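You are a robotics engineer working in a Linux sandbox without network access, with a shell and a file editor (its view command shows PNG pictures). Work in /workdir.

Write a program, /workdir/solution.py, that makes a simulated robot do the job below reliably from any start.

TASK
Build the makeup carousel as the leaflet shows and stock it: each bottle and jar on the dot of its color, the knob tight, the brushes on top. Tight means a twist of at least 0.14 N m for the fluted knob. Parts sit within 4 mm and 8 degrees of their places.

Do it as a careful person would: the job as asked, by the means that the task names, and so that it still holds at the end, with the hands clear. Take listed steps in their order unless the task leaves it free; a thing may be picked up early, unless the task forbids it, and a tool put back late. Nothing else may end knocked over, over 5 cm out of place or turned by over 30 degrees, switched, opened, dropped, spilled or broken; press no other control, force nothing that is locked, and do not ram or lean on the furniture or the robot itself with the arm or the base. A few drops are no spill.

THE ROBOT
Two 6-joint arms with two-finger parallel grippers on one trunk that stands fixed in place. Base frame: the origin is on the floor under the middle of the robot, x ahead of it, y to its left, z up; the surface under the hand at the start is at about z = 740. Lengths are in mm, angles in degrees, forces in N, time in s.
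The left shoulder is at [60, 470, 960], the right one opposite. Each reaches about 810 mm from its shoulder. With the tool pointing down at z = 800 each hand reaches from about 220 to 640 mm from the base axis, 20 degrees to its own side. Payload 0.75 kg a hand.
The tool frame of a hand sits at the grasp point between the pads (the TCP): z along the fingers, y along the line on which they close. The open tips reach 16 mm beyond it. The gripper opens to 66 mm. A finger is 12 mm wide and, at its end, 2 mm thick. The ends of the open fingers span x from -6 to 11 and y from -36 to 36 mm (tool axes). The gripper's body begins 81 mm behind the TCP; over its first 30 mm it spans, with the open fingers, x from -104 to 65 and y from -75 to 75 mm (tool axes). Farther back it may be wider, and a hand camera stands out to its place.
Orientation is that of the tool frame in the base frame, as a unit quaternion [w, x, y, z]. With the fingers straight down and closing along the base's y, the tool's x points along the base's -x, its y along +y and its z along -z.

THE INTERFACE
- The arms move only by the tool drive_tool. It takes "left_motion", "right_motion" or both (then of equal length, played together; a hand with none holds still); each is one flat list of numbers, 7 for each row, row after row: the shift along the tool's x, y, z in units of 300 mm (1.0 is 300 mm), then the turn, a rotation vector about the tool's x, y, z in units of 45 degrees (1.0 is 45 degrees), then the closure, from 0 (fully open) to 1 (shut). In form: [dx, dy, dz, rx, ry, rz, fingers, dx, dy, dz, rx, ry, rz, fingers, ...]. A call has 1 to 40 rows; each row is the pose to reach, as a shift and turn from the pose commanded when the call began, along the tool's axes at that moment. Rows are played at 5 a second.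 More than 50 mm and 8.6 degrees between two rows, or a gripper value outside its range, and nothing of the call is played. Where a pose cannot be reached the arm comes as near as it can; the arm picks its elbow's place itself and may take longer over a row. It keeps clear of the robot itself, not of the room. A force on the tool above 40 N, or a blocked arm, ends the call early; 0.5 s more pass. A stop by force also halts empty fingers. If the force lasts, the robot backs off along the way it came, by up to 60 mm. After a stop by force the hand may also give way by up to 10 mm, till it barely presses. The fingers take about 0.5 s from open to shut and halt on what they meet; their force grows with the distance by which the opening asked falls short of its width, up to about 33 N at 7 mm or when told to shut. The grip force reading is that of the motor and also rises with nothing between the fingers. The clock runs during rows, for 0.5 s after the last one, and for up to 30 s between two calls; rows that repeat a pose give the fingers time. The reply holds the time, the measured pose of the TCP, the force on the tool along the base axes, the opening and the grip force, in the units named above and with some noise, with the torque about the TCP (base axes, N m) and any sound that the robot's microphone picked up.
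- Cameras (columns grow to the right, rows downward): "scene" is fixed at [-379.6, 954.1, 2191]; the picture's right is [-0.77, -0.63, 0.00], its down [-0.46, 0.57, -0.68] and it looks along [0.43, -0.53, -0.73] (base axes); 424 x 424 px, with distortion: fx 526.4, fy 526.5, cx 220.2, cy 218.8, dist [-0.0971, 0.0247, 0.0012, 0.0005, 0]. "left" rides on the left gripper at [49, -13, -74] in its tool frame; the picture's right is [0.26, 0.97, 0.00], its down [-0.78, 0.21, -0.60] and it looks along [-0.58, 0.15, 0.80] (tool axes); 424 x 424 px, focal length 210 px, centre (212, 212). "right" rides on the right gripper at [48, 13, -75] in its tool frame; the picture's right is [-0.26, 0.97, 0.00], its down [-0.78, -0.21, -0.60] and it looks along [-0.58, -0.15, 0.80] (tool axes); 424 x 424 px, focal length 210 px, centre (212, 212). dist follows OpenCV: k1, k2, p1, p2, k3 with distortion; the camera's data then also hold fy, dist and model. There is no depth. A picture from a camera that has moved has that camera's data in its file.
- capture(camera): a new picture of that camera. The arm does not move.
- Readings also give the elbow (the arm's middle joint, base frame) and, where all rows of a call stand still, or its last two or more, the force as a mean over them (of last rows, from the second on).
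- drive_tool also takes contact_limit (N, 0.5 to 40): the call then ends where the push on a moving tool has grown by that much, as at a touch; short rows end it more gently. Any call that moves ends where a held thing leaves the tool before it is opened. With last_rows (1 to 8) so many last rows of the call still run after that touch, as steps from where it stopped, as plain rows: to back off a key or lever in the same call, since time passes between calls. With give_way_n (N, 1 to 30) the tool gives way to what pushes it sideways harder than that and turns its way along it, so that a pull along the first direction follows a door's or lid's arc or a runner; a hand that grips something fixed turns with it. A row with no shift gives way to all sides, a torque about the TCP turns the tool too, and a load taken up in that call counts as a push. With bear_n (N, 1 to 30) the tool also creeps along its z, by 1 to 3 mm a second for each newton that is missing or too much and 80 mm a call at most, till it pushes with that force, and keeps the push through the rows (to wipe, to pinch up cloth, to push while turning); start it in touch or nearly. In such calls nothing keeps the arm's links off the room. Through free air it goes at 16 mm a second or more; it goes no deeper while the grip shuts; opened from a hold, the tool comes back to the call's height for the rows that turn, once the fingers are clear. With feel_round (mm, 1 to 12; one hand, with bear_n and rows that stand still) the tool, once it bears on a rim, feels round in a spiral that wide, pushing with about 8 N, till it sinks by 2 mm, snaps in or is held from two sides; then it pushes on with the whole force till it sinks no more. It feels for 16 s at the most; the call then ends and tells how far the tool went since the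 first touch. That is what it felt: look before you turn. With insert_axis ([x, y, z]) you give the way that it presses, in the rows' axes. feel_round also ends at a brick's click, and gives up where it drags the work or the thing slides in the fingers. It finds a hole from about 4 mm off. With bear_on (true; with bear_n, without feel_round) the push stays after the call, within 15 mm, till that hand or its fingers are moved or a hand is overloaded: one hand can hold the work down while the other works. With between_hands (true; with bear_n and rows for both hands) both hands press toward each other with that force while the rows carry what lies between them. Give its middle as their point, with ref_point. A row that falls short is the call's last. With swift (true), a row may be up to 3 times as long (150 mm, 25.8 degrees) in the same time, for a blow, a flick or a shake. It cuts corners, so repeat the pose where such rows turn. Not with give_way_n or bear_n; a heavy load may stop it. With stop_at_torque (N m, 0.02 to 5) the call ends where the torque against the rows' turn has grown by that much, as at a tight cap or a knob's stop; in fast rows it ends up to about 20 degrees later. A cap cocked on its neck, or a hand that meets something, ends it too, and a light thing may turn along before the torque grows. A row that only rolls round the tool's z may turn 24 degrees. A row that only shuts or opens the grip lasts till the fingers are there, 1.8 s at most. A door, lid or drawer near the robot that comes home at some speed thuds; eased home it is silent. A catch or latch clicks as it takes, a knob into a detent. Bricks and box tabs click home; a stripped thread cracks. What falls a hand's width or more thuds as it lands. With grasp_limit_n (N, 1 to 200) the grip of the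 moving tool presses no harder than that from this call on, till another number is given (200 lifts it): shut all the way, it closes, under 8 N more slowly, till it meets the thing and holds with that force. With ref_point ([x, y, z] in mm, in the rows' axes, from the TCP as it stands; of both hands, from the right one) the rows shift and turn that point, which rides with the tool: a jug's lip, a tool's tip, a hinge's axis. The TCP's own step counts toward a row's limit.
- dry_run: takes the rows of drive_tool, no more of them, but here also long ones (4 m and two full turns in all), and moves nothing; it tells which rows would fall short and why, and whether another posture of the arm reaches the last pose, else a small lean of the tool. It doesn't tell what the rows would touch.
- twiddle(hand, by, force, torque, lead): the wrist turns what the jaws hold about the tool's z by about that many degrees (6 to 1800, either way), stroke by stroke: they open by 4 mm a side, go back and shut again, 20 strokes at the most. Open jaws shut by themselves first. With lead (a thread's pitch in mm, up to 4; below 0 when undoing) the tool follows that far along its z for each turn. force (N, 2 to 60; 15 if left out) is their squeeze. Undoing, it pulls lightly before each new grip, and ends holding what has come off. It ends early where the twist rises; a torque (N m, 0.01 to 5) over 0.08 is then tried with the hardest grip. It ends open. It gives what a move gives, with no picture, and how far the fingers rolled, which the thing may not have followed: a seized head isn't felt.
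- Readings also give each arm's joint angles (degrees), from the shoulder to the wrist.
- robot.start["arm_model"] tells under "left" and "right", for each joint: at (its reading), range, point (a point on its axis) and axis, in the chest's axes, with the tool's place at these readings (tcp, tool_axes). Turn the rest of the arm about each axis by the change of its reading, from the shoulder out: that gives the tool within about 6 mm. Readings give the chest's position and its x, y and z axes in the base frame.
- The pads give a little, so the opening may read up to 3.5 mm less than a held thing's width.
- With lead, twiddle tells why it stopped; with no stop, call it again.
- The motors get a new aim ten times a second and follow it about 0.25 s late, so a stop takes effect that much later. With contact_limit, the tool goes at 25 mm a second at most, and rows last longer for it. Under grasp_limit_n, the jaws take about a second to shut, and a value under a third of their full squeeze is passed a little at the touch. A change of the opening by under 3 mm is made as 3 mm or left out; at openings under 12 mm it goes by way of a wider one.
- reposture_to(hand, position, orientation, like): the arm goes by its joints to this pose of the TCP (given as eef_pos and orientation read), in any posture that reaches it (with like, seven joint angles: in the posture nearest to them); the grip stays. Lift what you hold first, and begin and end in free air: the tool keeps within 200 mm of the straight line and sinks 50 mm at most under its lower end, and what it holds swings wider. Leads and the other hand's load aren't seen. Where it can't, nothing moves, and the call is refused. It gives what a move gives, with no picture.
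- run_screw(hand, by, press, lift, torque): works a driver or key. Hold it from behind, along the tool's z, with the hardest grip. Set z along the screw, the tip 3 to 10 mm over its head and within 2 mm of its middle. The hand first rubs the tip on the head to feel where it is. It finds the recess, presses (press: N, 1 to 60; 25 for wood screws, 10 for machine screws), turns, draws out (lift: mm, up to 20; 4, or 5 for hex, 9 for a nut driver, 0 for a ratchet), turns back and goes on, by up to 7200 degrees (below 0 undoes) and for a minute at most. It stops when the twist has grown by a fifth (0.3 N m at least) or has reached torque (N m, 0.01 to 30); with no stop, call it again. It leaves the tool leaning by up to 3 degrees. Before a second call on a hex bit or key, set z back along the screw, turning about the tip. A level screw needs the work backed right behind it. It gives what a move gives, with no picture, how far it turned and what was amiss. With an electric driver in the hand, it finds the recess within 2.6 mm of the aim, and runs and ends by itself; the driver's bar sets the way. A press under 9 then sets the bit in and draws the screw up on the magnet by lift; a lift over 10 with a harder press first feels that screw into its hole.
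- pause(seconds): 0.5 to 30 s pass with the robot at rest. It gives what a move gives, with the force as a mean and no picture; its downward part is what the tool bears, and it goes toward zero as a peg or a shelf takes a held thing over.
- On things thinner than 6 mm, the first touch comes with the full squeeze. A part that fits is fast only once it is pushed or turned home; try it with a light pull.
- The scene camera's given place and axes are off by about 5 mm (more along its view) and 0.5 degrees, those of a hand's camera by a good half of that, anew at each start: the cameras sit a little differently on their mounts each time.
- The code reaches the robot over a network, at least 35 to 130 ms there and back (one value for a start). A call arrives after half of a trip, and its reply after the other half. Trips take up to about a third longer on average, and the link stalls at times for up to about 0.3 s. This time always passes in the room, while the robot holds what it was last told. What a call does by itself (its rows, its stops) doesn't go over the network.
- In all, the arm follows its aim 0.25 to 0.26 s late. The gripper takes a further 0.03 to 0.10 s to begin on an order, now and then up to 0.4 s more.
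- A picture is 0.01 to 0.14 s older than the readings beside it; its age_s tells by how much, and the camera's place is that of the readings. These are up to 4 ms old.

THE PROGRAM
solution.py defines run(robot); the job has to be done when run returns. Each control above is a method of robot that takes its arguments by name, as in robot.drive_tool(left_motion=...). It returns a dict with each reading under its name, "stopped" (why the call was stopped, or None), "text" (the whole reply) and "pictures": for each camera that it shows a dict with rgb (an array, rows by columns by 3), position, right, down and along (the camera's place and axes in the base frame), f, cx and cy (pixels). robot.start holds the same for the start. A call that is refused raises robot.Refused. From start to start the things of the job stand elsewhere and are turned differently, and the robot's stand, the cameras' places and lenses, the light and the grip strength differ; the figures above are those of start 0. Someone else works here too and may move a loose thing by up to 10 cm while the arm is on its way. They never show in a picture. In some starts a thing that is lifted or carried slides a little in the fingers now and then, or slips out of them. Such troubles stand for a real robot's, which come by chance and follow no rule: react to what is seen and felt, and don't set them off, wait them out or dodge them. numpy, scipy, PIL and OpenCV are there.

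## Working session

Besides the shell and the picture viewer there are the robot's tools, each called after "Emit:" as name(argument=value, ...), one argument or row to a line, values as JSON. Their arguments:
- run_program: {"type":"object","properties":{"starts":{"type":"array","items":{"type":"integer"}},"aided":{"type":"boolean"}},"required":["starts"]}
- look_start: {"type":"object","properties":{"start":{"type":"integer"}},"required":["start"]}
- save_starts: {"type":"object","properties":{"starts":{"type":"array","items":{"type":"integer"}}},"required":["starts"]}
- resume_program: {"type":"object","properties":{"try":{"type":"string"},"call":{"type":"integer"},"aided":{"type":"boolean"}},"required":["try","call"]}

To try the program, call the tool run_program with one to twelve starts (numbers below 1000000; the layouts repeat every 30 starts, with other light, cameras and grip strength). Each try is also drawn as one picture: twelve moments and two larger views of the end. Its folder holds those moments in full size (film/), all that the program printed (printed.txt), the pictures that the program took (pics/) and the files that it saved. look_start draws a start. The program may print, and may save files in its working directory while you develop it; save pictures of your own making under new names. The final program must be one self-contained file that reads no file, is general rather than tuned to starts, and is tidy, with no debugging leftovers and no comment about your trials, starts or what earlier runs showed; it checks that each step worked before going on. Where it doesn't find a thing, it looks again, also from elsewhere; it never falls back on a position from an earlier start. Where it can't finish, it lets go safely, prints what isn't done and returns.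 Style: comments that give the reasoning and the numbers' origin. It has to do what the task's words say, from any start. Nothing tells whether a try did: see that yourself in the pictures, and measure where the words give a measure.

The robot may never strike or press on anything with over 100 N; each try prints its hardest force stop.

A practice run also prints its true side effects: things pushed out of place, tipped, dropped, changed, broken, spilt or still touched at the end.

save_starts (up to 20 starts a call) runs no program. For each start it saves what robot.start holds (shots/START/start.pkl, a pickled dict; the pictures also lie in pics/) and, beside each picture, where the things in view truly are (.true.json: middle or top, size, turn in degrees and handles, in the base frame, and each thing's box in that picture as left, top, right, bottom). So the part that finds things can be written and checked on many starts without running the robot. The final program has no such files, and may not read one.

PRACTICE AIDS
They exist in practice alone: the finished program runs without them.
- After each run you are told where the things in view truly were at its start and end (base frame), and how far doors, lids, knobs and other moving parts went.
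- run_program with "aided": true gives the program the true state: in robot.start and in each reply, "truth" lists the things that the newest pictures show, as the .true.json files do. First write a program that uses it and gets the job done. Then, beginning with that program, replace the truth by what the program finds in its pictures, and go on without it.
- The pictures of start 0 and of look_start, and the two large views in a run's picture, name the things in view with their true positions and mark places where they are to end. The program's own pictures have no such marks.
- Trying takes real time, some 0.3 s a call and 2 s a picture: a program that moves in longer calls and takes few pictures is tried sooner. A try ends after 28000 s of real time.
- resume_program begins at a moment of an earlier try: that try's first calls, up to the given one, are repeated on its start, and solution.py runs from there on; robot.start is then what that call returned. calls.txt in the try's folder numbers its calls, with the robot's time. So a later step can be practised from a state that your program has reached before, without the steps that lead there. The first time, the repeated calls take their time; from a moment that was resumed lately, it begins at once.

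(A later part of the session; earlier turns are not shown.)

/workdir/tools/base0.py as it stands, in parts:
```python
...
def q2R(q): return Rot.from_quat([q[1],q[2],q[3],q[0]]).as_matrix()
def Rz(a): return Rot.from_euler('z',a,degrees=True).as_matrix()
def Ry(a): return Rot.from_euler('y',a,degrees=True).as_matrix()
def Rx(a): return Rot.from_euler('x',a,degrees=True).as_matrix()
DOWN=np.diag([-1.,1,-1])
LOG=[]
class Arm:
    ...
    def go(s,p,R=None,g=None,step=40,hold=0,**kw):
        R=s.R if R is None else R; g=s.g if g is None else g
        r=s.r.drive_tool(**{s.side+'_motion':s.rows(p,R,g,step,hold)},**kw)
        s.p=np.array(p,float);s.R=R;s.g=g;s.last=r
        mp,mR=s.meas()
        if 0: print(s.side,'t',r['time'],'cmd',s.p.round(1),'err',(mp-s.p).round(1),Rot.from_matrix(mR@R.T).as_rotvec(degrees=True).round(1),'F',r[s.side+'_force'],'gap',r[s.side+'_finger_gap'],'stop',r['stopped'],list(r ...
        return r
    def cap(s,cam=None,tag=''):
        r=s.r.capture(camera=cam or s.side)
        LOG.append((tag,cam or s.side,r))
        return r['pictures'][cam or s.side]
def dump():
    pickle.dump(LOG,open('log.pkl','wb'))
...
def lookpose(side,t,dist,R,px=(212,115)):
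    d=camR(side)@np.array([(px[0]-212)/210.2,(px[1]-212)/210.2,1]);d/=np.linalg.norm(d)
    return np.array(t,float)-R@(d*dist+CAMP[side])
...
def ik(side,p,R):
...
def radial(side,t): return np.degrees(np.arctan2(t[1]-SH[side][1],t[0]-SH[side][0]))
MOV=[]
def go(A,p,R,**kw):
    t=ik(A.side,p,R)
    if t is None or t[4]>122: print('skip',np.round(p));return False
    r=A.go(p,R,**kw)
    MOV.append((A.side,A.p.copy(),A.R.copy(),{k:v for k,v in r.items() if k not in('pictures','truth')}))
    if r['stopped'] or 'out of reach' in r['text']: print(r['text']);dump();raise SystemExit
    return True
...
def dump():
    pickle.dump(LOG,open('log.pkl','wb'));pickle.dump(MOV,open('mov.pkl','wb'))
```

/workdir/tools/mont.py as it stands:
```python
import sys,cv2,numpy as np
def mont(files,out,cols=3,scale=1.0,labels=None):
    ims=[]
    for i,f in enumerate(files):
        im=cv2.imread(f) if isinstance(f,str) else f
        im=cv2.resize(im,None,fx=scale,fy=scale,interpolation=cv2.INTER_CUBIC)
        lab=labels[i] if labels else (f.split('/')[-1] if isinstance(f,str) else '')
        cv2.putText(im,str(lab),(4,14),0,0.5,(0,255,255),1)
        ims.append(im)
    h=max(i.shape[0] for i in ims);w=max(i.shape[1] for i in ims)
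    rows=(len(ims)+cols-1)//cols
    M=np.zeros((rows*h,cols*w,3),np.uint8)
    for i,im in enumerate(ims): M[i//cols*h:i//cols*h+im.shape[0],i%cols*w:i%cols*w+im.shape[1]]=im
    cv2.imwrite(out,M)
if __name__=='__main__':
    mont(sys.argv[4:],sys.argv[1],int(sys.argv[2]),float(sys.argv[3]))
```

View /workdir/v/a.png

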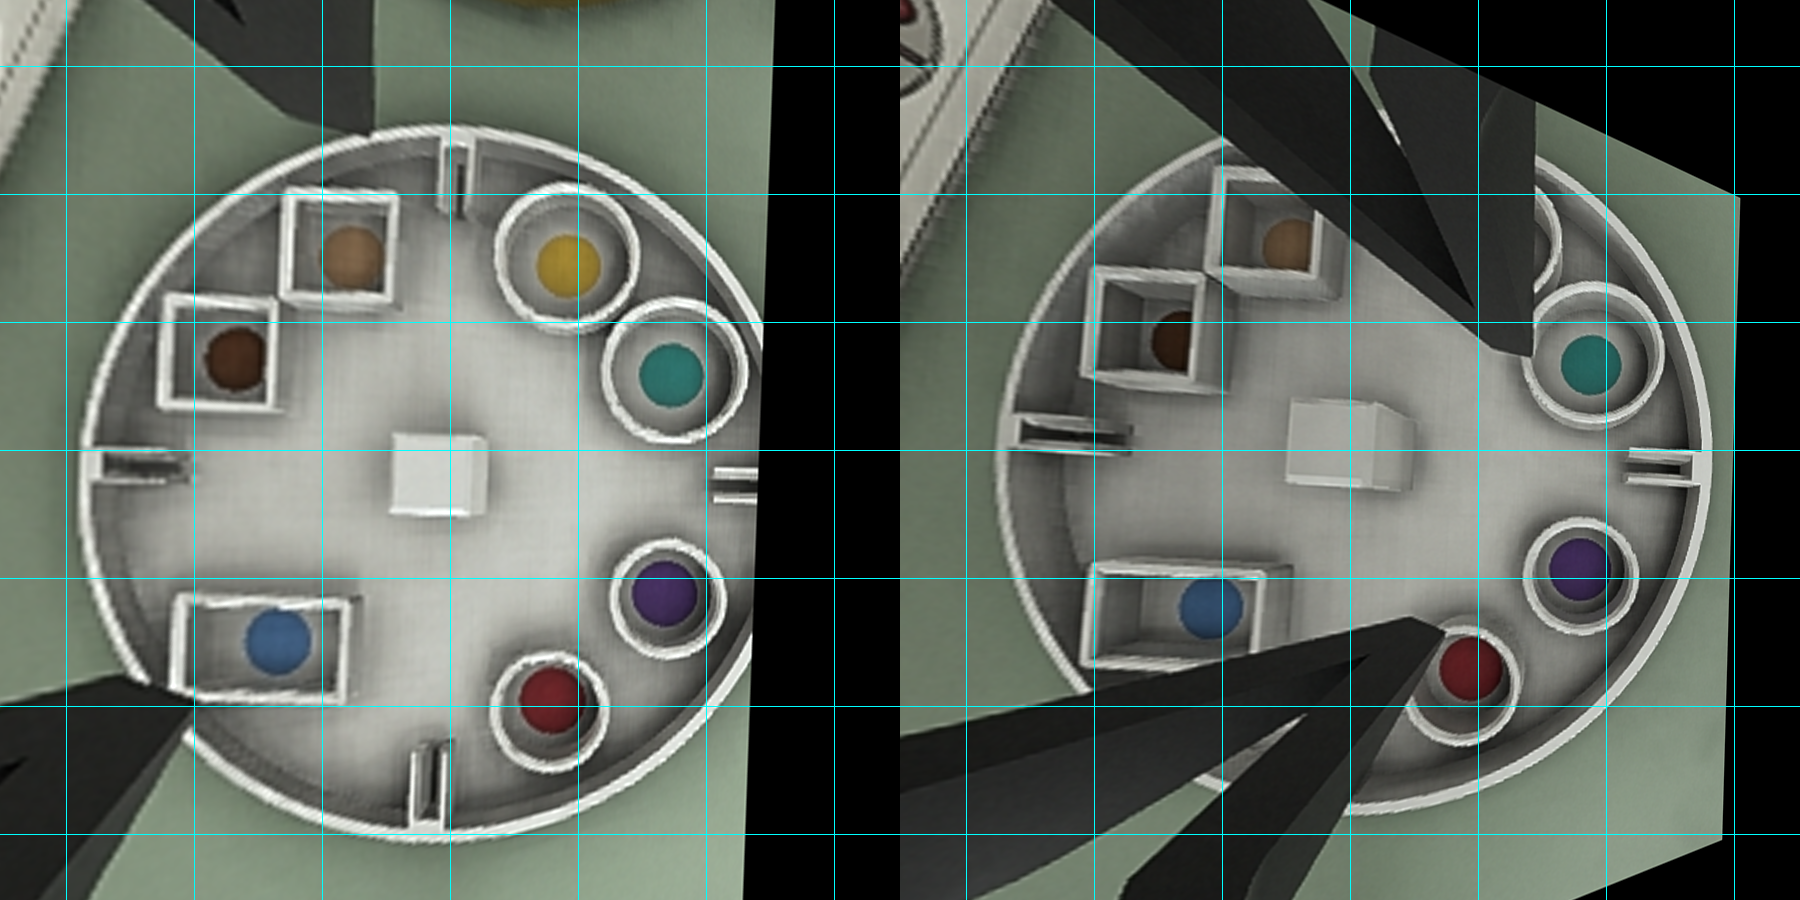

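View /workdir/v/b.png

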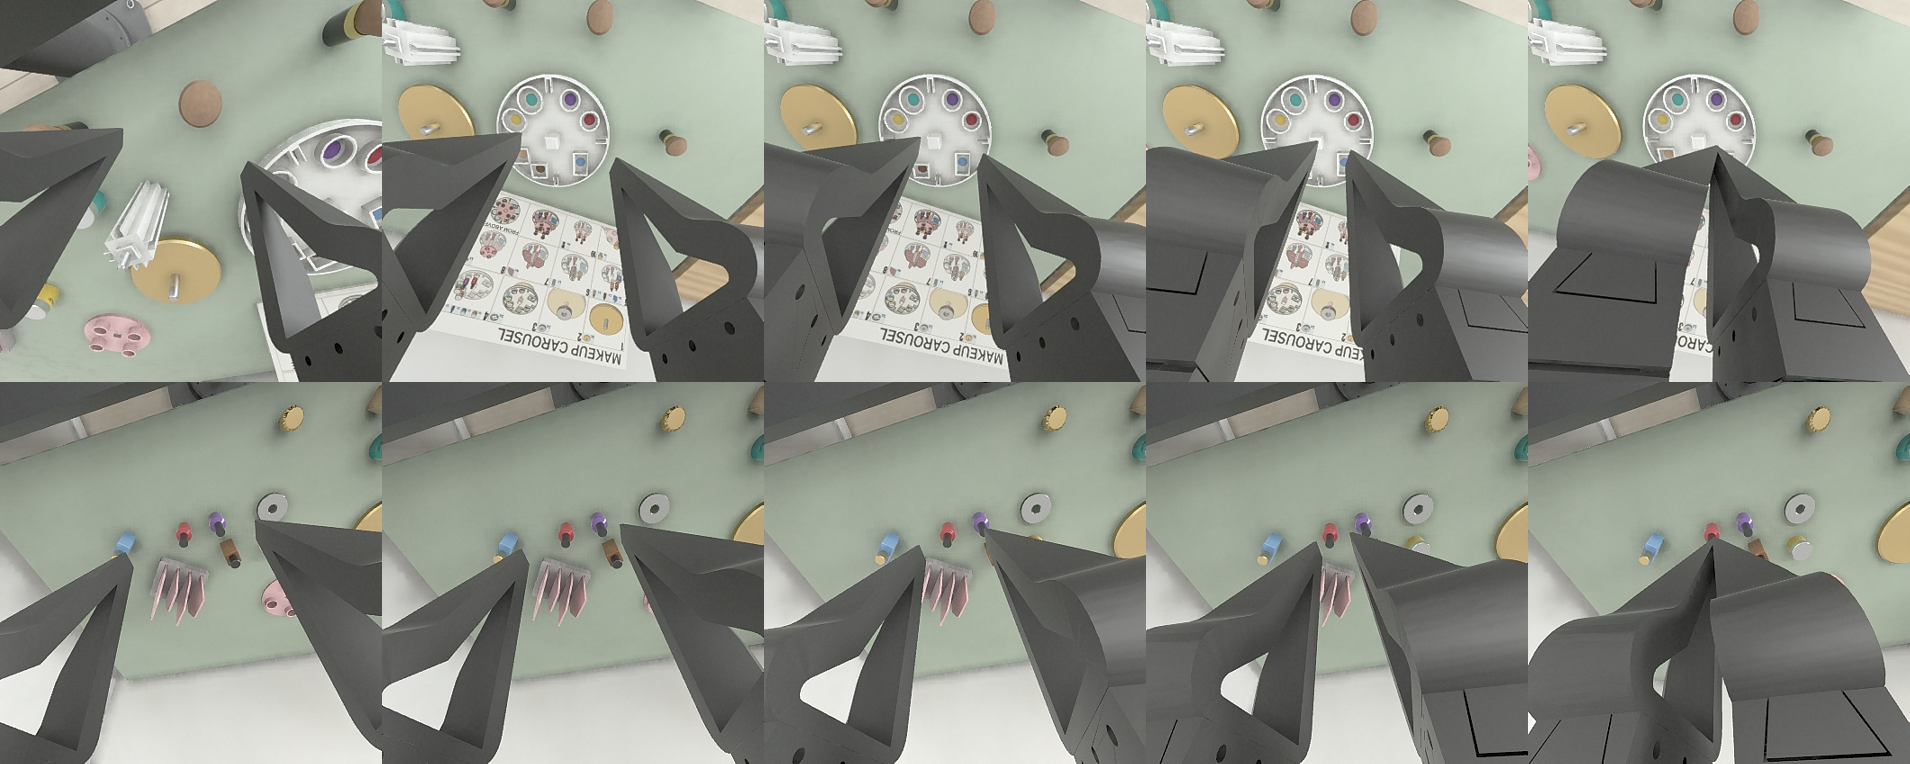

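```bash
mkdir -p /workdir/src; cd /workdir; cat > src/a_head.py <<'E'
"""Builds and stocks the makeup carousel.

Units are mm, degrees and N. Poses are 4x4 matrices in the base frame unless a name says
otherwise; a part's own frame has its origin in the middle of its underside, z up.
"""
import itertools

import cv2
import numpy as np
from scipy.spatial.transform import Rotation

TABLE_Z = 740.0
UP = np.array([0.0, 0.0, 1.0])


# ------------------------------------------------------------------------------ geometry

def turn(axis, degrees):
    """Rotation matrix about axis 0, 1 or 2."""
    c, s = np.cos(np.radians(degrees)), np.sin(np.radians(degrees))
    i, j = (axis + 1) % 3, (axis + 2) % 3
    R = np.eye(3)
    R[i, i], R[i, j], R[j, i], R[j, j] = c, -s, s, c
    return R


def pose(position=(0, 0, 0), R=None):
    T = np.eye(4)
    T[:3, 3] = position
    if R is not None:
        T[:3, :3] = R
    return T


def upright(x, y, z, yaw=0.0):
    return pose((x, y, z), turn(2, yaw))


def inverse(T):
    return pose(-T[:3, :3].T @ T[:3, 3], T[:3, :3].T)


def carry(T, points):
    return np.asarray(points, float) @ T[:3, :3].T + T[:3, 3]


def nudge(d):
    """The pose for a shift d[:3] and a rotation vector d[3:] in degrees."""
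    return pose(d[:3], cv2.Rodrigues(np.radians(np.asarray(d[3:], float)))[0])


def offset(A, B):
    """The d for which A @ nudge(d) is B."""
    D = inverse(A) @ B
    return np.r_[D[:3, 3], Rotation.from_matrix(D[:3, :3]).as_rotvec(degrees=True)]


def shifted(T, by):
    return pose(by) @ T


def yaw_of(T):
    return np.degrees(np.arctan2(T[1, 0], T[0, 0]))


def lean_of(T):
    return np.degrees(np.arccos(np.clip(T[2, 2], -1, 1)))


def wrap(angle, period=360.0):
    return (angle + period / 2) % period - period / 2


def heading(v):
    return np.degrees(np.arctan2(v[1], v[0]))


def norm(v):
    return float(np.linalg.norm(v))


def unit(v):
    v = np.asarray(v, float)
    return v / np.maximum(np.linalg.norm(v, axis=-1, keepdims=True), 1e-9)

E
cat > src/b_shape.py <<'E'

# -------------------------------------------------------------------------------- shapes

# What is known of the colour on the inner side of an edge, as a direction in RGB.
ANY, BRIGHT, DARK = (0, 0, 0), (1, 1, 1), (-1, -1, -1)
WARM, REDDER, BLUER = (1, 0, -1), (1, -1, 0), (-1, 0, 1)


class Shape:
    """A part as the camera sees it: points on its edges, and solids that can hide them."""

    def __init__(self, spacing=2.93):
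        self.spacing = spacing
        self.marks = np.zeros((0, 9))   # point, tangent (the inner side on its left), cue
        self.flanks = []
        self.solids = []

    def _mark(self, points, tangents, cue):
        columns = np.broadcast_arrays(points, tangents, np.asarray(cue, float))
        self.marks = np.vstack([self.marks, np.hstack(columns)])

    def line(self, a, b, cue=ANY):
        a, b = np.array(a, float), np.array(b, float)
        n = max(1, round(norm(b - a) / self.spacing))
        self._mark(a + np.outer((np.arange(n) + 0.5) / n, b - a), unit(b - a), cue)

    def loop(self, corners, z, cue=ANY, hole=False):
        corners = list(corners[::-1] if hole else corners)
        for a, b in zip(corners, corners[1:] + corners[:1]):
            self.line((*a, z), (*b, z), cue)

    def circle(self, r, z, cue=ANY, at=(0, 0), hole=False):
        n = max(10, round(2 * np.pi * r / self.spacing))
        a = np.arange(n) * 2 * np.pi / n
        ring = np.c_[np.cos(a), np.sin(a), 0 * a]
        self._mark(ring * r + (*at, z), np.cross(UP, ring) * (-1 if hole else 1), cue)

    def flank(self, r0, z0, r1, z1, cue=ANY, at=(0, 0)):
        """The outline of a cone's or cylinder's side, which moves with the viewpoint."""
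        self.flanks.append((r0, z0, r1, z1, cue, np.array([*at, 0.0])))

    def solid(self, outer, bore=None):
        self.solids.append((outer, bore))

    def barrel(self, r, z0, z1, cue=ANY, at=(0, 0), bore=None):
        self.circle(r, z1, cue, at)
        self.flank(r, z0, r, z1, cue, at)
        inside = bore and prism(polygon(bore * 1.01, at), z0 - 1, z1 + 1)
        self.solid(prism(polygon(r, at), z0, z1), inside)

    def block(self, corners, z0, z1, cue=ANY):
        self.loop(corners, z1, cue)
        for c in corners:
            self.line((*c, z0), (*c, z1))
        self.solid(prism(corners, z0, z1))

    def edges(self, eye):
        """All edge points for a viewpoint in the part's frame, hidden ones included."""
        marks = [self.marks]
        for r0, z0, r1, z1, cue, at in self.flanks:
            e = eye - at
            slope = (r1 - r0) / (z1 - z0)
            spread = np.arccos(np.clip((r0 + slope * (e[2] - z0)) / max(norm(e[:2]), 1e-6), -1, 1))
            n = max(1, round((z1 - z0) / self.spacing))
            t = (np.arange(n)[:, None] + 0.5) / n
            for way in (1, -1):
                angle = np.arctan2(e[1], e[0]) + way * spread
                out = np.array([np.cos(angle), np.sin(angle), 0])
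                a, b = at + out * r0 + UP * z0, at + out * r1 + UP * z1
                # Seen from inside the cone's shadow, the side has no outline.
                tangent = unit(b - a) * way * (0.15 < spread < np.pi - 0.15)
                marks.append(np.hstack(np.broadcast_arrays(a + t * (b - a), tangent, np.array(cue, float))))
        return np.vstack(marks)

    def hides(self, points, eye):
        """Which points (in the part's frame) have one of its solids between them and the eye."""
        hidden = np.zeros(len(points), bool)
        for outer, bore in self.solids:
            near, far = crossing(outer, points, eye, -0.2)
            hit = far > near
            if bore is not None and hit.any():
                i = np.flatnonzero(hit)
                enter, leave = crossing(bore, points[i], eye, 0.2)
                hit[i] = (enter > near[i]) | (leave < far[i])
            hidden |= hit
        return hidden


def polygon(r, at=(0, 0)):
    n = 24 if r < 40 else 48
    a = np.arange(n) * 2 * np.pi / n
    return np.c_[np.cos(a), np.sin(a)] * r + at


def rectangle(length, width, at=(0, 0), yaw=0):
    corners = np.array([(-1, -1), (1, -1), (1, 1), (-1, 1)]) * (length / 2, width / 2) + at
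    return corners @ turn(2, yaw)[:2, :2].T


def prism(corners, z0, z1, R=np.eye(3)):
    """A convex prism as rows (normal, distance) of its faces; corners run anticlockwise."""
    corners = np.asarray(corners, float)
    sides = unit(np.roll(corners, -1, 0) - corners)
    normals = np.c_[sides[:, 1], -sides[:, 0], 0 * sides[:, 0]]
    distances = np.r_[(normals[:, :2] * corners).sum(1), z1, -z0]
    return np.c_[np.vstack([normals, UP, -UP]) @ R.T, distances]


def crossing(faces, points, eye, margin):
    """From where to where (0 to 1) the way from each point to the eye is inside a convex solid."""
    start = points @ faces[:, :3].T - faces[:, 3] - margin
    fall = start - (faces[:, :3] @ eye - faces[:, 3] - margin)
    t = start / np.where(np.abs(fall) < 1e-9, 1e-9, fall)
    entering = fall > -1e-9
    return np.where(entering, t, 0).max(1).clip(0), np.where(entering, 1, t).min(1).clip(None, 1)

E
cat > src/d_view.py <<'E'

# -------------------------------------------------------------------------- edge fitting

class Picture:
    """One picture of a hand camera."""

    def __init__(self, data):
        self.rgb = np.asarray(data["rgb"], np.float32)
        self.focal = data["f"]
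        # The given centre counts from the picture's corner, arrays from the first pixel's middle.
        self.centre = np.array([data["cx"], data["cy"]]) - 0.5
        axes = np.stack([data["right"], data["down"], data["along"]], 1)
        self.read_pose = pose(data["position"], Rotation.from_matrix(axes).as_matrix())
        self.smooth = cv2.GaussianBlur(self.rgb, (0, 0), 0.6)
        self.open = np.ones(self.rgb.shape[:2], bool)   # False where the fingers are

    def project(self, points):
        return points[..., :2] / np.maximum(points[..., 2:], 1.0) * self.focal + self.centre

    def rays(self, pixels):
        flat = (np.asarray(pixels, float) - self.centre) / self.focal
        return np.concatenate([flat, np.ones_like(flat[..., :1])], -1)

    def shows(self, pixels):
        i = np.rint(pixels).astype(int)
        size = np.array(self.open.shape[::-1])
        inside = ((i >= 3) & (i < size - 3)).all(-1)
        i = np.clip(i, 0, size - 1)
        return inside & self.open[i[..., 1], i[..., 0]]

    def sample(self, pixels, layer=None):
        pixels = pixels.astype(np.float32)
        return cv2.remap(self.smooth if layer is None else layer, pixels[..., 0], pixels[..., 1],
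                         cv2.INTER_CUBIC, borderMode=cv2.BORDER_REPLICATE)

    def outline(self, marks, T):
        """Pixels and inward normals of edge points of a part at T (in the camera's frame)."""
        points = carry(T, marks[:, :3])
        pixels = self.project(points)
        run = self.project(points + marks[:, 3:6] @ T[:3, :3].T) - pixels
        return pixels, unit(run)[:, ::-1] * (1, -1), np.linalg.norm(run, axis=1) * points[:, 2] / self.focal

    def visible(self, shape, T, others=()):
        """Which of a shape's edge points this picture shows; others are (shape, pose) in the way."""
        eye = inverse(T)[:3, 3]
        marks = shape.edges(eye)
        pixels, _, length = self.outline(marks, T)
        seen = self.shows(pixels) & (length > 0.12) & (carry(T, marks[:, :3])[:, 2] > 15)
        for other, where in [(shape, T), *others]:
            i = np.flatnonzero(seen)
            back = inverse(where)
            seen[i] = ~other.hides(carry(back @ T, marks[i, :3]), back[:3, 3])
        return marks, seen

    def edge_strength(self, pixels, normals, cues, steps):
        """Colour slope across each edge at the given steps along its normal."""
        along = normals[:, ::-1] * (1, -1)
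        grid = pixels[:, None] + np.r_[steps[0] - 0.5, steps, steps[-1] + 0.5][:, None] * normals[:, None]
        colour = sum(self.sample(grid + k * along[:, None]) for k in (-1, 0, 1)) / 3
        slope = colour[:, 2:] - colour[:, :-2]
        agrees = (slope * cues[:, None]).sum(-1) >= 0
        return np.linalg.norm(slope, axis=-1) * agrees

    def nearest_edges(self, pixels, normals, cues, reach):
        """How far along each normal the likeliest edge lies, and its strength (0 for none)."""
        steps = np.arange(-np.ceil(reach) - 0.5, np.ceil(reach) + 0.6, 0.5)
        s = self.edge_strength(pixels, normals, cues, steps)
        before, here, after = s[:, :-2], s[:, 1:-1], s[:, 2:]
        peak = (here >= before) & (here > after) & (here > FAINTEST_EDGE)
        merit = peak * np.sqrt(here) * np.exp(-0.5 * (steps[1:-1] / (0.6 * reach)) ** 2)
        row, k = np.arange(len(s)), merit.argmax(1)
        a, b, c = before[row, k], here[row, k], after[row, k]
        fine = np.clip(0.25 * (a - c) / np.minimum(a - 2 * b + c, -1e-6), -0.25, 0.25)
        return steps[1:-1][k] + fine, b * peak[row, k]


FAINTEST_EDGE = 4.0   # grey levels a pixel: about twice what the grain makes
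EDGE_NOISE = 0.8      # px; neighbouring points err together, so more than one point's scatter

E
cat > tools/ba.py <<'E'
# multi-view bundle adjust of shape parameters (dev only)
import sys,pickle,glob
sys.path.insert(0,'/workdir/tools')
from mont import mont
for f in ('a_head','b_shape','d_view'): exec(open(f'/workdir/src/{f}.py').read())
def dark_mask(p):
    g=cv2.GaussianBlur(p.rgb,(0,0),1);m=(g.max(2)<62)&(g.max(2)-g.min(2)<9)
    m[:135]=False
    n,l=cv2.connectedComponents(m.astype('u1'));keep=set(l[-1])|set(l[:,0])|set(l[:,-1]);keep.discard(0)
    m=np.isin(l,list(keep));p.open=~(cv2.dilate(m.astype('u1'),np.ones((7,7)))>0)
def load(run,idx=None):
    L=pickle.load(open(f'/workdir/runs/{run}/log.pkl','rb'));out=[]
    for i in (idx if idx is not None else range(len(L))):
        t,c,r=L[i];p=Picture(r['pictures'][c]);p.side=c;p.tag=t;p.r=r;dark_mask(p);out.append(p)
    return out
def coarse(p,shape,T,w=24,yaws=(0,),scales=(0,)):
    best=None
    for y in yaws:
      for sc in scales:
        T1=T@upright(0,0,0,y);T1[:3,3]*=1+sc
        m,s=p.visible(shape,T1);m=m[s][::max(1,s.sum()//200)]
        px,n,_=p.outline(m,T1)
        sm=cv2.GaussianBlur(p.rgb,(0,0),1.);gx=cv2.Sobel(sm,-1,1,0)/8;gy=cv2.Sobel(sm,-1,0,1)/8
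        gx,gy=[np.pad(g,((w,w),(w,w),(0,0))) for g in (gx,gy)]
        acc=0
        for (u,v),nn,c in zip(np.rint(px).astype(int),n,m[:,6:]):
            g=gx[v:v+2*w+1,u:u+2*w+1]*nn[0]+gy[v:v+2*w+1,u:u+2*w+1]*nn[1]
            acc=acc+np.minimum(np.linalg.norm(g,axis=-1),12)*((g@c)>=0)
        acc/=len(px);k=np.unravel_index(acc.argmax(),acc.shape)
        if best is None or acc.max()>best[0]:
            c=px.mean(0);a,b=unit(p.rays(c)),unit(p.rays(c+(k[1]-w,k[0]-w)))
            best=(acc.max(),nudge(np.r_[0,0,0,np.degrees(np.cross(a,b))])@T1)
    return best[1]
def draw(p,shape,T,z=4,box=None,size=620):
    m,s=p.visible(shape,T);px,n,_=p.outline(m[s],T)
    c=(px.min(0)+px.max(0))/2;r=(px.max(0)-px.min(0)).max()/2+8;z=size/2/r
    M=np.array([[z,0,size/2-z*c[0]],[0,z,size/2-z*c[1]]])
    im=cv2.warpAffine((255*(p.rgb[...,::-1]/255)**.8).astype('u1'),M,(size,size),flags=cv2.INTER_CUBIC)
    for q in px: cv2.circle(im,tuple(np.rint((q*z+M[:,2])*16).astype(int)),20,(0,0,255),-1,cv2.LINE_AA,4)
    return im
def ba(make,par,free,pics,Ts,reaches=(5,4,3,3,2,2,2,1.5,1.5),psig=3,prior=(30,30,30,8,8,8),first=2):
    par=dict(par);par0=dict(par);T0=[t.copy() for t in Ts];Ts=[t.copy() for t in Ts];nf=len(free)
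    for it,reach in enumerate(reaches):
        sh=make(par);shs=[make({**par,k:par[k]+1e-3}) for k in free]
        N=nf+6*len(pics);H=np.zeros((N,N));g=np.zeros(N);st=[]
        H[:nf,:nf]+=np.eye(nf)/psig**2*(1e6 if it<first else 1);g[:nf]+=np.array([par0[k]-par[k] for k in free])/psig**2
        for i,(p,T) in enumerate(zip(pics,Ts)):
            m,s=p.visible(sh,T);eye=inverse(T)[:3,3];px,n,_=p.outline(m[s],T)
            d,w=p.nearest_edges(px,n,m[s,6:],reach)
            J=np.zeros((len(px),N))
            for j,q in enumerate(shs):
                e=q.edges(eye)
                if len(e)==len(m): J[:,j]=((p.project(carry(T,e[s,:3]))-px)*n).sum(1)/1e-3
            for j in range(6): J[:,nf+6*i+j]=((p.project(carry(T@nudge(np.eye(6)[j]*1e-3),m[s,:3]))-px)*n).sum(1)/1e-3
            W=np.minimum(w/15,1)/(1+(d/(reach/4))**2)/.5**2
            H+=J.T@(J*W[:,None]);g+=J.T@(W*d)
            k=slice(nf+6*i,nf+6*i+6);P=np.diag(1/np.array(prior,float)**2);H[k,k]+=P;g[k]+=P@offset(T,T0[i])
            st.append(((w>0)&(abs(d)<.7)).mean())
        x=np.linalg.solve(H,g)
        for j,k in enumerate(free): par[k]+=x[j]
        Ts=[T@nudge(x[nf+6*i:nf+6*i+6]) for i,T in enumerate(Ts)]
    sd=np.sqrt(np.diag(np.linalg.inv(H)))
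    print('inl',np.round(st,2));print(', '.join(f'{k}={par[k]:.2f}({sd[j]:.2f})' for j,k in enumerate(free)))
    return par,Ts
E
cat > tools/m_tt.py <<'E'
from ba import *
def make(p):
    s=Shape();F=p['floor']
    s.circle(113,p['rimh'],BRIGHT);s.circle(p['rimi'],p['rimh'],BRIGHT,hole=True);s.solid(prism(polygon(113),0,p['rimh']),prism(polygon(p['rimi']*1.003),F,99))
    for k in('y','t','p','r'):
        at=(p[k+'x'],p[k+'y']);j='j' if k in 'yt' else 'l'
        s.circle(p[j+'o'],p[j+'h'],BRIGHT,at);s.circle(p[j+'i'],p[j+'h'],BRIGHT,at,True);s.solid(prism(polygon(p[j+'o'],at),F,p[j+'h']),prism(polygon(p[j+'i']*1.01,at),0,99))
    for k in('a','b','f'):
        at=(p[k+'x'],p[k+'y']);o,i,h=((p['so'],)*2,(p['si'],)*2,p['sh']) if k!='f' else ((p['fol'],p['fow']),(p['fil'],p['fiw']),p['fh'])
        s.loop(rectangle(*o,at),h,BRIGHT);s.loop(rectangle(*i,at),h,BRIGHT,True);s.solid(prism(rectangle(*o,at),F,h),prism(rectangle(*i,at),0,99))
    for k in 'ytprabf': s.circle(p['dot'],p['doth'],DARK,(p[k+'x'],p[k+'y']))
    for a in range(0,360,90):
        for sg in(1,-1):
            c=rectangle(p['rimi']-p['g0'],p['go']-p['gi'],((p['rimi']+p['g0'])/2,sg*(p['go']+p['gi'])/2),a)
            s.line((*c[0],p['gh']),(*c[1],p['gh']),BRIGHT);s.line((*c[2],p['gh']),(*c[3],p['gh']),BRIGHT);s.line((*c[3],p['gh']),(*c[0],p['gh']),BRIGHT)
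            s.solid(prism(c,F,p['gh']))
    s.loop(rectangle(p['peg'],p['peg']),p['pegh']);s.solid(prism(rectangle(p['peg'],p['peg']),F,p['pegh']))
    return s
par=dict(floor=6,rimh=20,rimi=110,yx=37,yy=70,tx=71,ty=36,px=71,py=-36,rx=37,ry=-70,ax=-33,ay=70,bx=-69,by=35,fx=-55,fy=-54,jo=23,ji=20.5,jh=18,lo=18.5,li=16,lh=18,so=36,si=31,sh=20,fol=54,fow=32,fil=49,fiw=27,fh=20,dot=10,doth=6.3,g0=86,gi=3,go=5,gh=20,peg=24,pegh=38)
pics=load('005_start16',range(11))
W=upright(450,412,740,-163)
Ts=[coarse(p,make(par),inverse(p.read_pose)@W,24,(-4,-2,0,2,4),(-.03,0,.03)) for p in pics]
free=[k for k in par if k not in('floor','pegh')]
par,Ts=ba(make,par,free,pics,Ts,(5,4,4,4,3,3,3,2,2,2,2,1.5,1.5,1.5))
for p,T in zip(pics,Ts):
    C=W@inverse(T);print((C[:3,3]-p.read_pose[:3,3]).round(1),Rotation.from_matrix(C[:3,:3]@p.read_pose[:3,:3].T).as_rotvec(degrees=True).round(2))
mont([draw(pics[i],make(par),Ts[i],size=900) for i in (4,9)],'/workdir/v/a.png',2)
pickle.dump(par,open('/workdir/tools/tt.pkl','wb'))
E
cd tools; time python3 m_tt.py
```

```text
inl [0.96 0.94 0.96 0.95 0.94 0.94 0.88 0.52 0.88 0.93 0.9 ]
rimh=21.76(0.09), rimi=109.56(0.02), yx=36.61(0.03), yy=72.57(0.04), tx=72.62(0.03), ty=36.54(0.03), px=72.61(0.03), py=-36.55(0.03), rx=36.56(0.03), ry=-72.58(0.04), ax=-36.47(0.04), ay=72.61(0.04), bx=-72.57(0.05), by=36.51(0.04), fx=-54.12(0.04), fy=-56.01(0.03), jo=23.72(0.02), ji=20.55(0.02), jh=20.10(0.09), lo=18.62(0.02), li=15.52(0.02), lh=20.38(0.09), so=36.79(0.04), si=29.62(0.05), sh=20.56(0.10), fol=54.75(0.08), fow=32.56(0.05), fil=48.30(0.09), fiw=25.64(0.08), fh=20.77(0.09), dot=10.87(0.01), doth=7.09(0.09), g0=85.92(0.07), gi=3.98(0.03), go=5.61(0.02), gh=21.94(0.09), peg=24.06(0.05)
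[1.5 4.2 5.7] [-3.21  0.35  1.95]
[2.3 5.  5.8] [-3.23  0.25  2.08]
[1.7 1.9 1.2] [-3.26  1.16  2.41]
[0.5 5.3 7.9] [-2.84 -0.03  2.28]
[0.8 5.  4.9] [-2.25  0.44  3.19]
[4.7 3.1 5.5] [-2.73 -0.86  2.86]
[2.2 4.6 5.2] [-2.97  0.16  2.68]
[ 4.9 -4.2  3.5] [-0.14  0.86  1.99]
[1.9 4.9 4.5] [-2.85 -0.21  2.77]
[2.3 3.4 5.1] [-2.63  0.24  3.07]
[3.  5.2 6.3] [-3.04  0.63  2.6 ]
real	0m7.930s
user	0m10.411s
sys	0m0.344s
```

View /workdir/v/a.png

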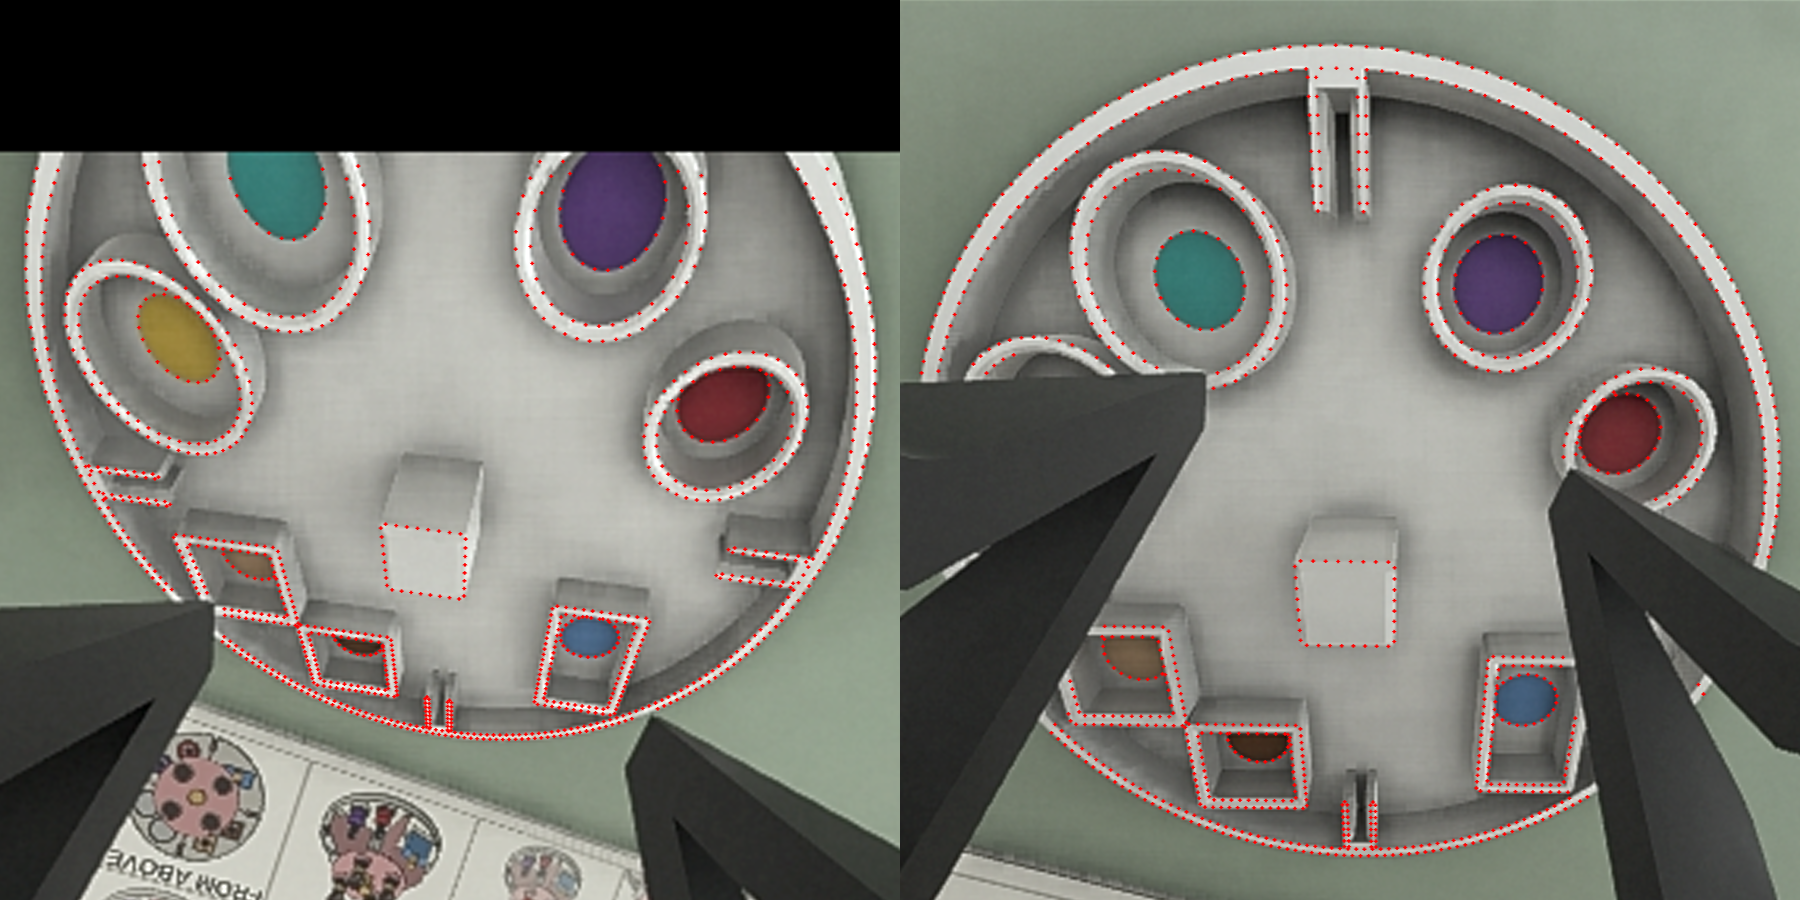

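```bash
cd /workdir; cat tools/base0.py > solution.py; cat >> solution.py <<'E'
def run(robot):
    L=Arm(robot,'left');Rr=Arm(robot,'right')
    rng=np.random.default_rng(1)
    T=[t for t in robot.start['truth'] if 'turnt' in t['name']][0]['centre']
    go(L,[400,400,1000],DOWN)
    n=0
    while n<56:
        y=rng.uniform(-100,100);p=rng.uniform(-12,25);d=rng.uniform(230,300)
        t=np.array(T)+[*rng.uniform(-40,40,2),0]
        R=Rz(y+radial('left',t))@Ry(-p)@Rx(rng.uniform(-12,12))@DOWN
        P=lookpose('left',t,d,R);q=ik('left',P,R)
        if q is None or q[4]>115 or q[4]<20 or P[2]<880 or P[0]>T[0]+40: continue
        for k in range(4):
            P2=P+(rng.normal(0,8,3) if k else 0);R2=(Rot.from_rotvec(rng.normal(0,2,3),degrees=True).as_matrix() if k else np.eye(3))@R
            if go(L,P2,R2,hold=1):
                L.cap(tag='cal');LOG[-1][2]['read']=MOV[-1][3];LOG[-1][2]['mov']=len(MOV)-1;n+=1
    go(L,[350,350,1050],DOWN)
    # look at the right gripper
    Rt=Rz(45)@DOWN
    go(Rr,[350,-130,1030],Rt)
    for g in (0,0.85):
      for yaw in (0,90,180,-90):
        go(Rr,[350,-130,1030],Rz(yaw)@DOWN,g=g,hold=2)
        R=Rz(-90)@Ry(-65)@DOWN
        P=lookpose('left',[350,-130,1090],260,R)
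        if go(L,P,R): L.cap(tag='grip');LOG[-1][2]['read']=MOV[-1][3]
      go(Rr,[350,-130,1030],Rz(0)@DOWN)
    dump()
E
sed -i 's/for yaw in (0,90,180,-90):/for yaw in (-90,0,90):/' solution.py
```

```text
(no output)
```

Emit:
run_program(
  starts=[16,18],
  aided=true,
)

```text
start 16: the program ran to its end; ended at 135 s after 135 calls; force stops 0; side effects: none; picture: runs/008_start16/film.png
truly, at the start (base frame, mm): carousel foot middle [495.0, 176.0, 766.0], turned -86.0 degrees; glide ring middle [385.0, -61.0, 746.0], turned -95.0 degrees; big turntable middle [450.0, 412.0, 759.0], turned -163.0 degrees; nail lacquer middle [386.0, -238.0, 777.0], turned 141.0 degrees; nail lacquer middle [381.0, -171.0, 777.0], turned -21.0 degrees; balm jar middle [327.0, 123.0, 760.0], turned -56.0 degrees; balm jar middle [463.0, -68.0, 760.0], turned 125.0 degrees; foundation bottle middle [263.0, 102.0, 781.0], turned 62.0 degrees; foundation bottle middle [446.0, -155.0, 781.0], turned 104.0 degrees; perfume bottle middle [385.0, -366.0, 779.0], turned -44.0 degrees; grooved column middle [353.0, 202.0, 801.0], turned 179.0 degrees; divider middle [534.0, -252.0, 794.0], turned -34.0 degrees; divider middle [519.0, -275.0, 794.0], turned 146.0 degrees; divider middle [503.0, -298.0, 794.0], turned -34.0 degrees; divider middle [488.0, -321.0, 794.0], turned 146.0 degrees; top deck middle [629.0, -20.0, 750.0], turned -130.0 degrees
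truly, at the end (base frame, mm): carousel foot middle [495.0, 176.0, 766.0], turned -86.0 degrees; glide ring middle [385.0, -61.0, 746.0], turned -95.0 degrees; big turntable middle [450.0, 412.0, 759.0], turned -163.0 degrees; nail lacquer middle [386.0, -238.0, 777.0], turned 141.0 degrees; nail lacquer middle [381.0, -171.0, 777.0], turned -21.0 degrees; balm jar middle [327.0, 123.0, 760.0], turned -56.0 degrees; balm jar middle [463.0, -68.0, 760.0], turned 125.0 degrees; foundation bottle middle [263.0, 102.0, 781.0], turned 62.0 degrees; foundation bottle middle [446.0, -155.0, 781.0], turned 104.0 degrees; perfume bottle middle [385.0, -366.0, 779.0], turned -44.0 degrees; grooved column middle [353.0, 202.0, 801.0], turned 179.0 degrees; divider middle [534.0, -252.0, 794.0], turned -34.0 degrees; divider middle [519.0, -275.0, 794.0], turned 146.0 degrees; divider middle [503.0, -298.0, 794.0], turned -34.0 degrees; divider middle [488.0, -321.0, 794.0], turned 146.0 degrees; top deck middle [629.0, -20.0, 750.0], turned -130.0 degrees

start 18: the program ran to its end; ended at 135 s after 135 calls; force stops 0; side effects: none; picture: runs/008_start18/film.png
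truly, at the start (base frame, mm): carousel foot middle [491.0, 51.0, 766.0], turned -93.0 degrees; glide ring middle [422.0, -166.0, 746.0], turned 29.0 degrees; big turntable middle [475.0, 293.0, 759.0], turned -159.0 degrees; nail lacquer middle [566.0, -441.0, 777.0], turned 13.0 degrees; nail lacquer middle [625.0, -389.0, 777.0], turned -2.0 degrees; balm jar middle [478.0, -83.0, 760.0], turned 156.0 degrees; balm jar middle [311.0, 2.0, 760.0], turned 153.0 degrees; foundation bottle middle [394.0, -269.0, 781.0], turned 35.0 degrees; foundation bottle middle [306.0, -259.0, 781.0], turned 132.0 degrees; perfume bottle middle [612.0, -306.0, 779.0], turned -158.0 degrees; grooved column middle [267.0, 158.0, 801.0], turned 174.0 degrees; divider middle [491.0, -303.0, 794.0], turned 0.0 degrees; divider middle [491.0, -331.0, 794.0], turned -180.0 degrees; divider middle [491.0, -359.0, 794.0], turned 0.0 degrees; divider middle [491.0, -387.0, 794.0], turned -180.0 degrees; top deck middle [622.0, -162.0, 750.0], turned 52.0 degrees
truly, at the end (base frame, mm): carousel foot middle [491.0, 51.0, 766.0], turned -93.0 degrees; glide ring middle [422.0, -166.0, 746.0], turned 29.0 degrees; big turntable middle [475.0, 293.0, 759.0], turned -159.0 degrees; nail lacquer middle [566.0, -441.0, 777.0], turned 13.0 degrees; nail lacquer middle [625.0, -389.0, 777.0], turned -2.0 degrees; balm jar middle [478.0, -83.0, 760.0], turned 156.0 degrees; balm jar middle [311.0, 2.0, 760.0], turned 153.0 degrees; foundation bottle middle [394.0, -269.0, 781.0], turned 35.0 degrees; foundation bottle middle [306.0, -259.0, 781.0], turned 132.0 degrees; perfume bottle middle [612.0, -306.0, 779.0], turned -158.0 degrees; grooved column middle [267.0, 158.0, 801.0], turned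 174.0 degrees; divider middle [491.0, -303.0, 794.0], turned 0.0 degrees; divider middle [491.0, -331.0, 794.0], turned -180.0 degrees; divider middle [491.0, -359.0, 794.0], turned 0.0 degrees; divider middle [491.0, -387.0, 794.0], turned -180.0 degrees; top deck middle [622.0, -162.0, 750.0], turned 52.0 degrees
```

```bash
cd /workdir/tools; cat > m_cal.py <<'E'
from ba import *
src=open('m_tt.py').read();exec(src[src.index('def make'):src.index('par=dict')])
par=pickle.load(open('tt.pkl','rb'));sh=make(par)
import base0 as B
for run,W in (('008_start16',upright(450,412,740,-163)),('008_start18',upright(475,293,740,-159))):
    pics=[p for p in load(run) if p.tag=='cal'];MOV=pickle.load(open(f'/workdir/runs/{run}/mov.pkl','rb'))
    out=[]
    for p in pics:
        T=coarse(p,sh,inverse(p.read_pose)@W,26,(-6,-3,0,3,6),(-.03,0,.03))
        import io,contextlib
        with contextlib.redirect_stdout(io.StringIO()) as f: _,(T,)=ba(make,par,[],[p],[T],(6,5,5,4,4,3,3,2,2,1.5,1.5))
        q=float(f.getvalue().split('[')[1].split(']')[0])
        k=p.r['mov'];th=[B.ik('left',MOV[j][3]['left_eef_pos'],B.q2R(MOV[j][3]['left_orientation'])) for j in (k-1,k)]
        out.append(dict(C=W@inverse(T),read=p.read_pose,q=q,th=th[1],prev=th[0],cmd=B.ik('left',MOV[k][1],MOV[k][2]),r=MOV[k][3]))
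    print(np.round([o['q'] for o in out],2));pickle.dump(out,open(f'cal_{run}.pkl','wb'))
pics=[p for p in load('008_start16') if p.tag=='grip']
mont([cv2.rotate((255*(p.rgb[:260,60:364,::-1]/255)**.55).astype('u1'),cv2.ROTATE_180) for p in pics],'/workdir/v/a.png',3,2)
E
time python3 m_cal.py
```

```text
[0.95 0.95 0.95 0.95 0.96 0.96 0.97 0.96 0.95 0.95 0.96 0.95 0.95 0.95
 0.95 0.95 0.96 0.96 0.96 0.96 0.94 0.95 0.94 0.94 0.95 0.82 0.96 0.96
 0.96 0.96 0.95 0.96 0.95 0.95 0.96 0.94 0.96 0.95 0.94 0.95 0.95 0.94
 0.94 0.94 0.96 0.96 0.96 0.96 0.96 0.96 0.95 0.95 0.96 0.94 0.95 0.95]
[0.95 0.95 0.96 0.94 0.97 0.95 0.96 0.97 0.96 0.97 0.95 0.96 0.92 0.92
 0.93 0.97 0.94 0.95 0.94 0.94 0.94 0.94 0.94 0.95 0.96 0.96 0.94 0.95
 0.95 0.95 0.95 0.95 0.93 0.95 0.94 0.95 0.94 0.95 0.95 0.95 0.95 0.95
 0.95 0.94 0.95 0.95 0.97 0.97 0.95 0.94 0.95 0.94 0.96 0.95 0.95 0.95]
real	1m0.335s
user	0m58.647s
sys	0m1.764s
```

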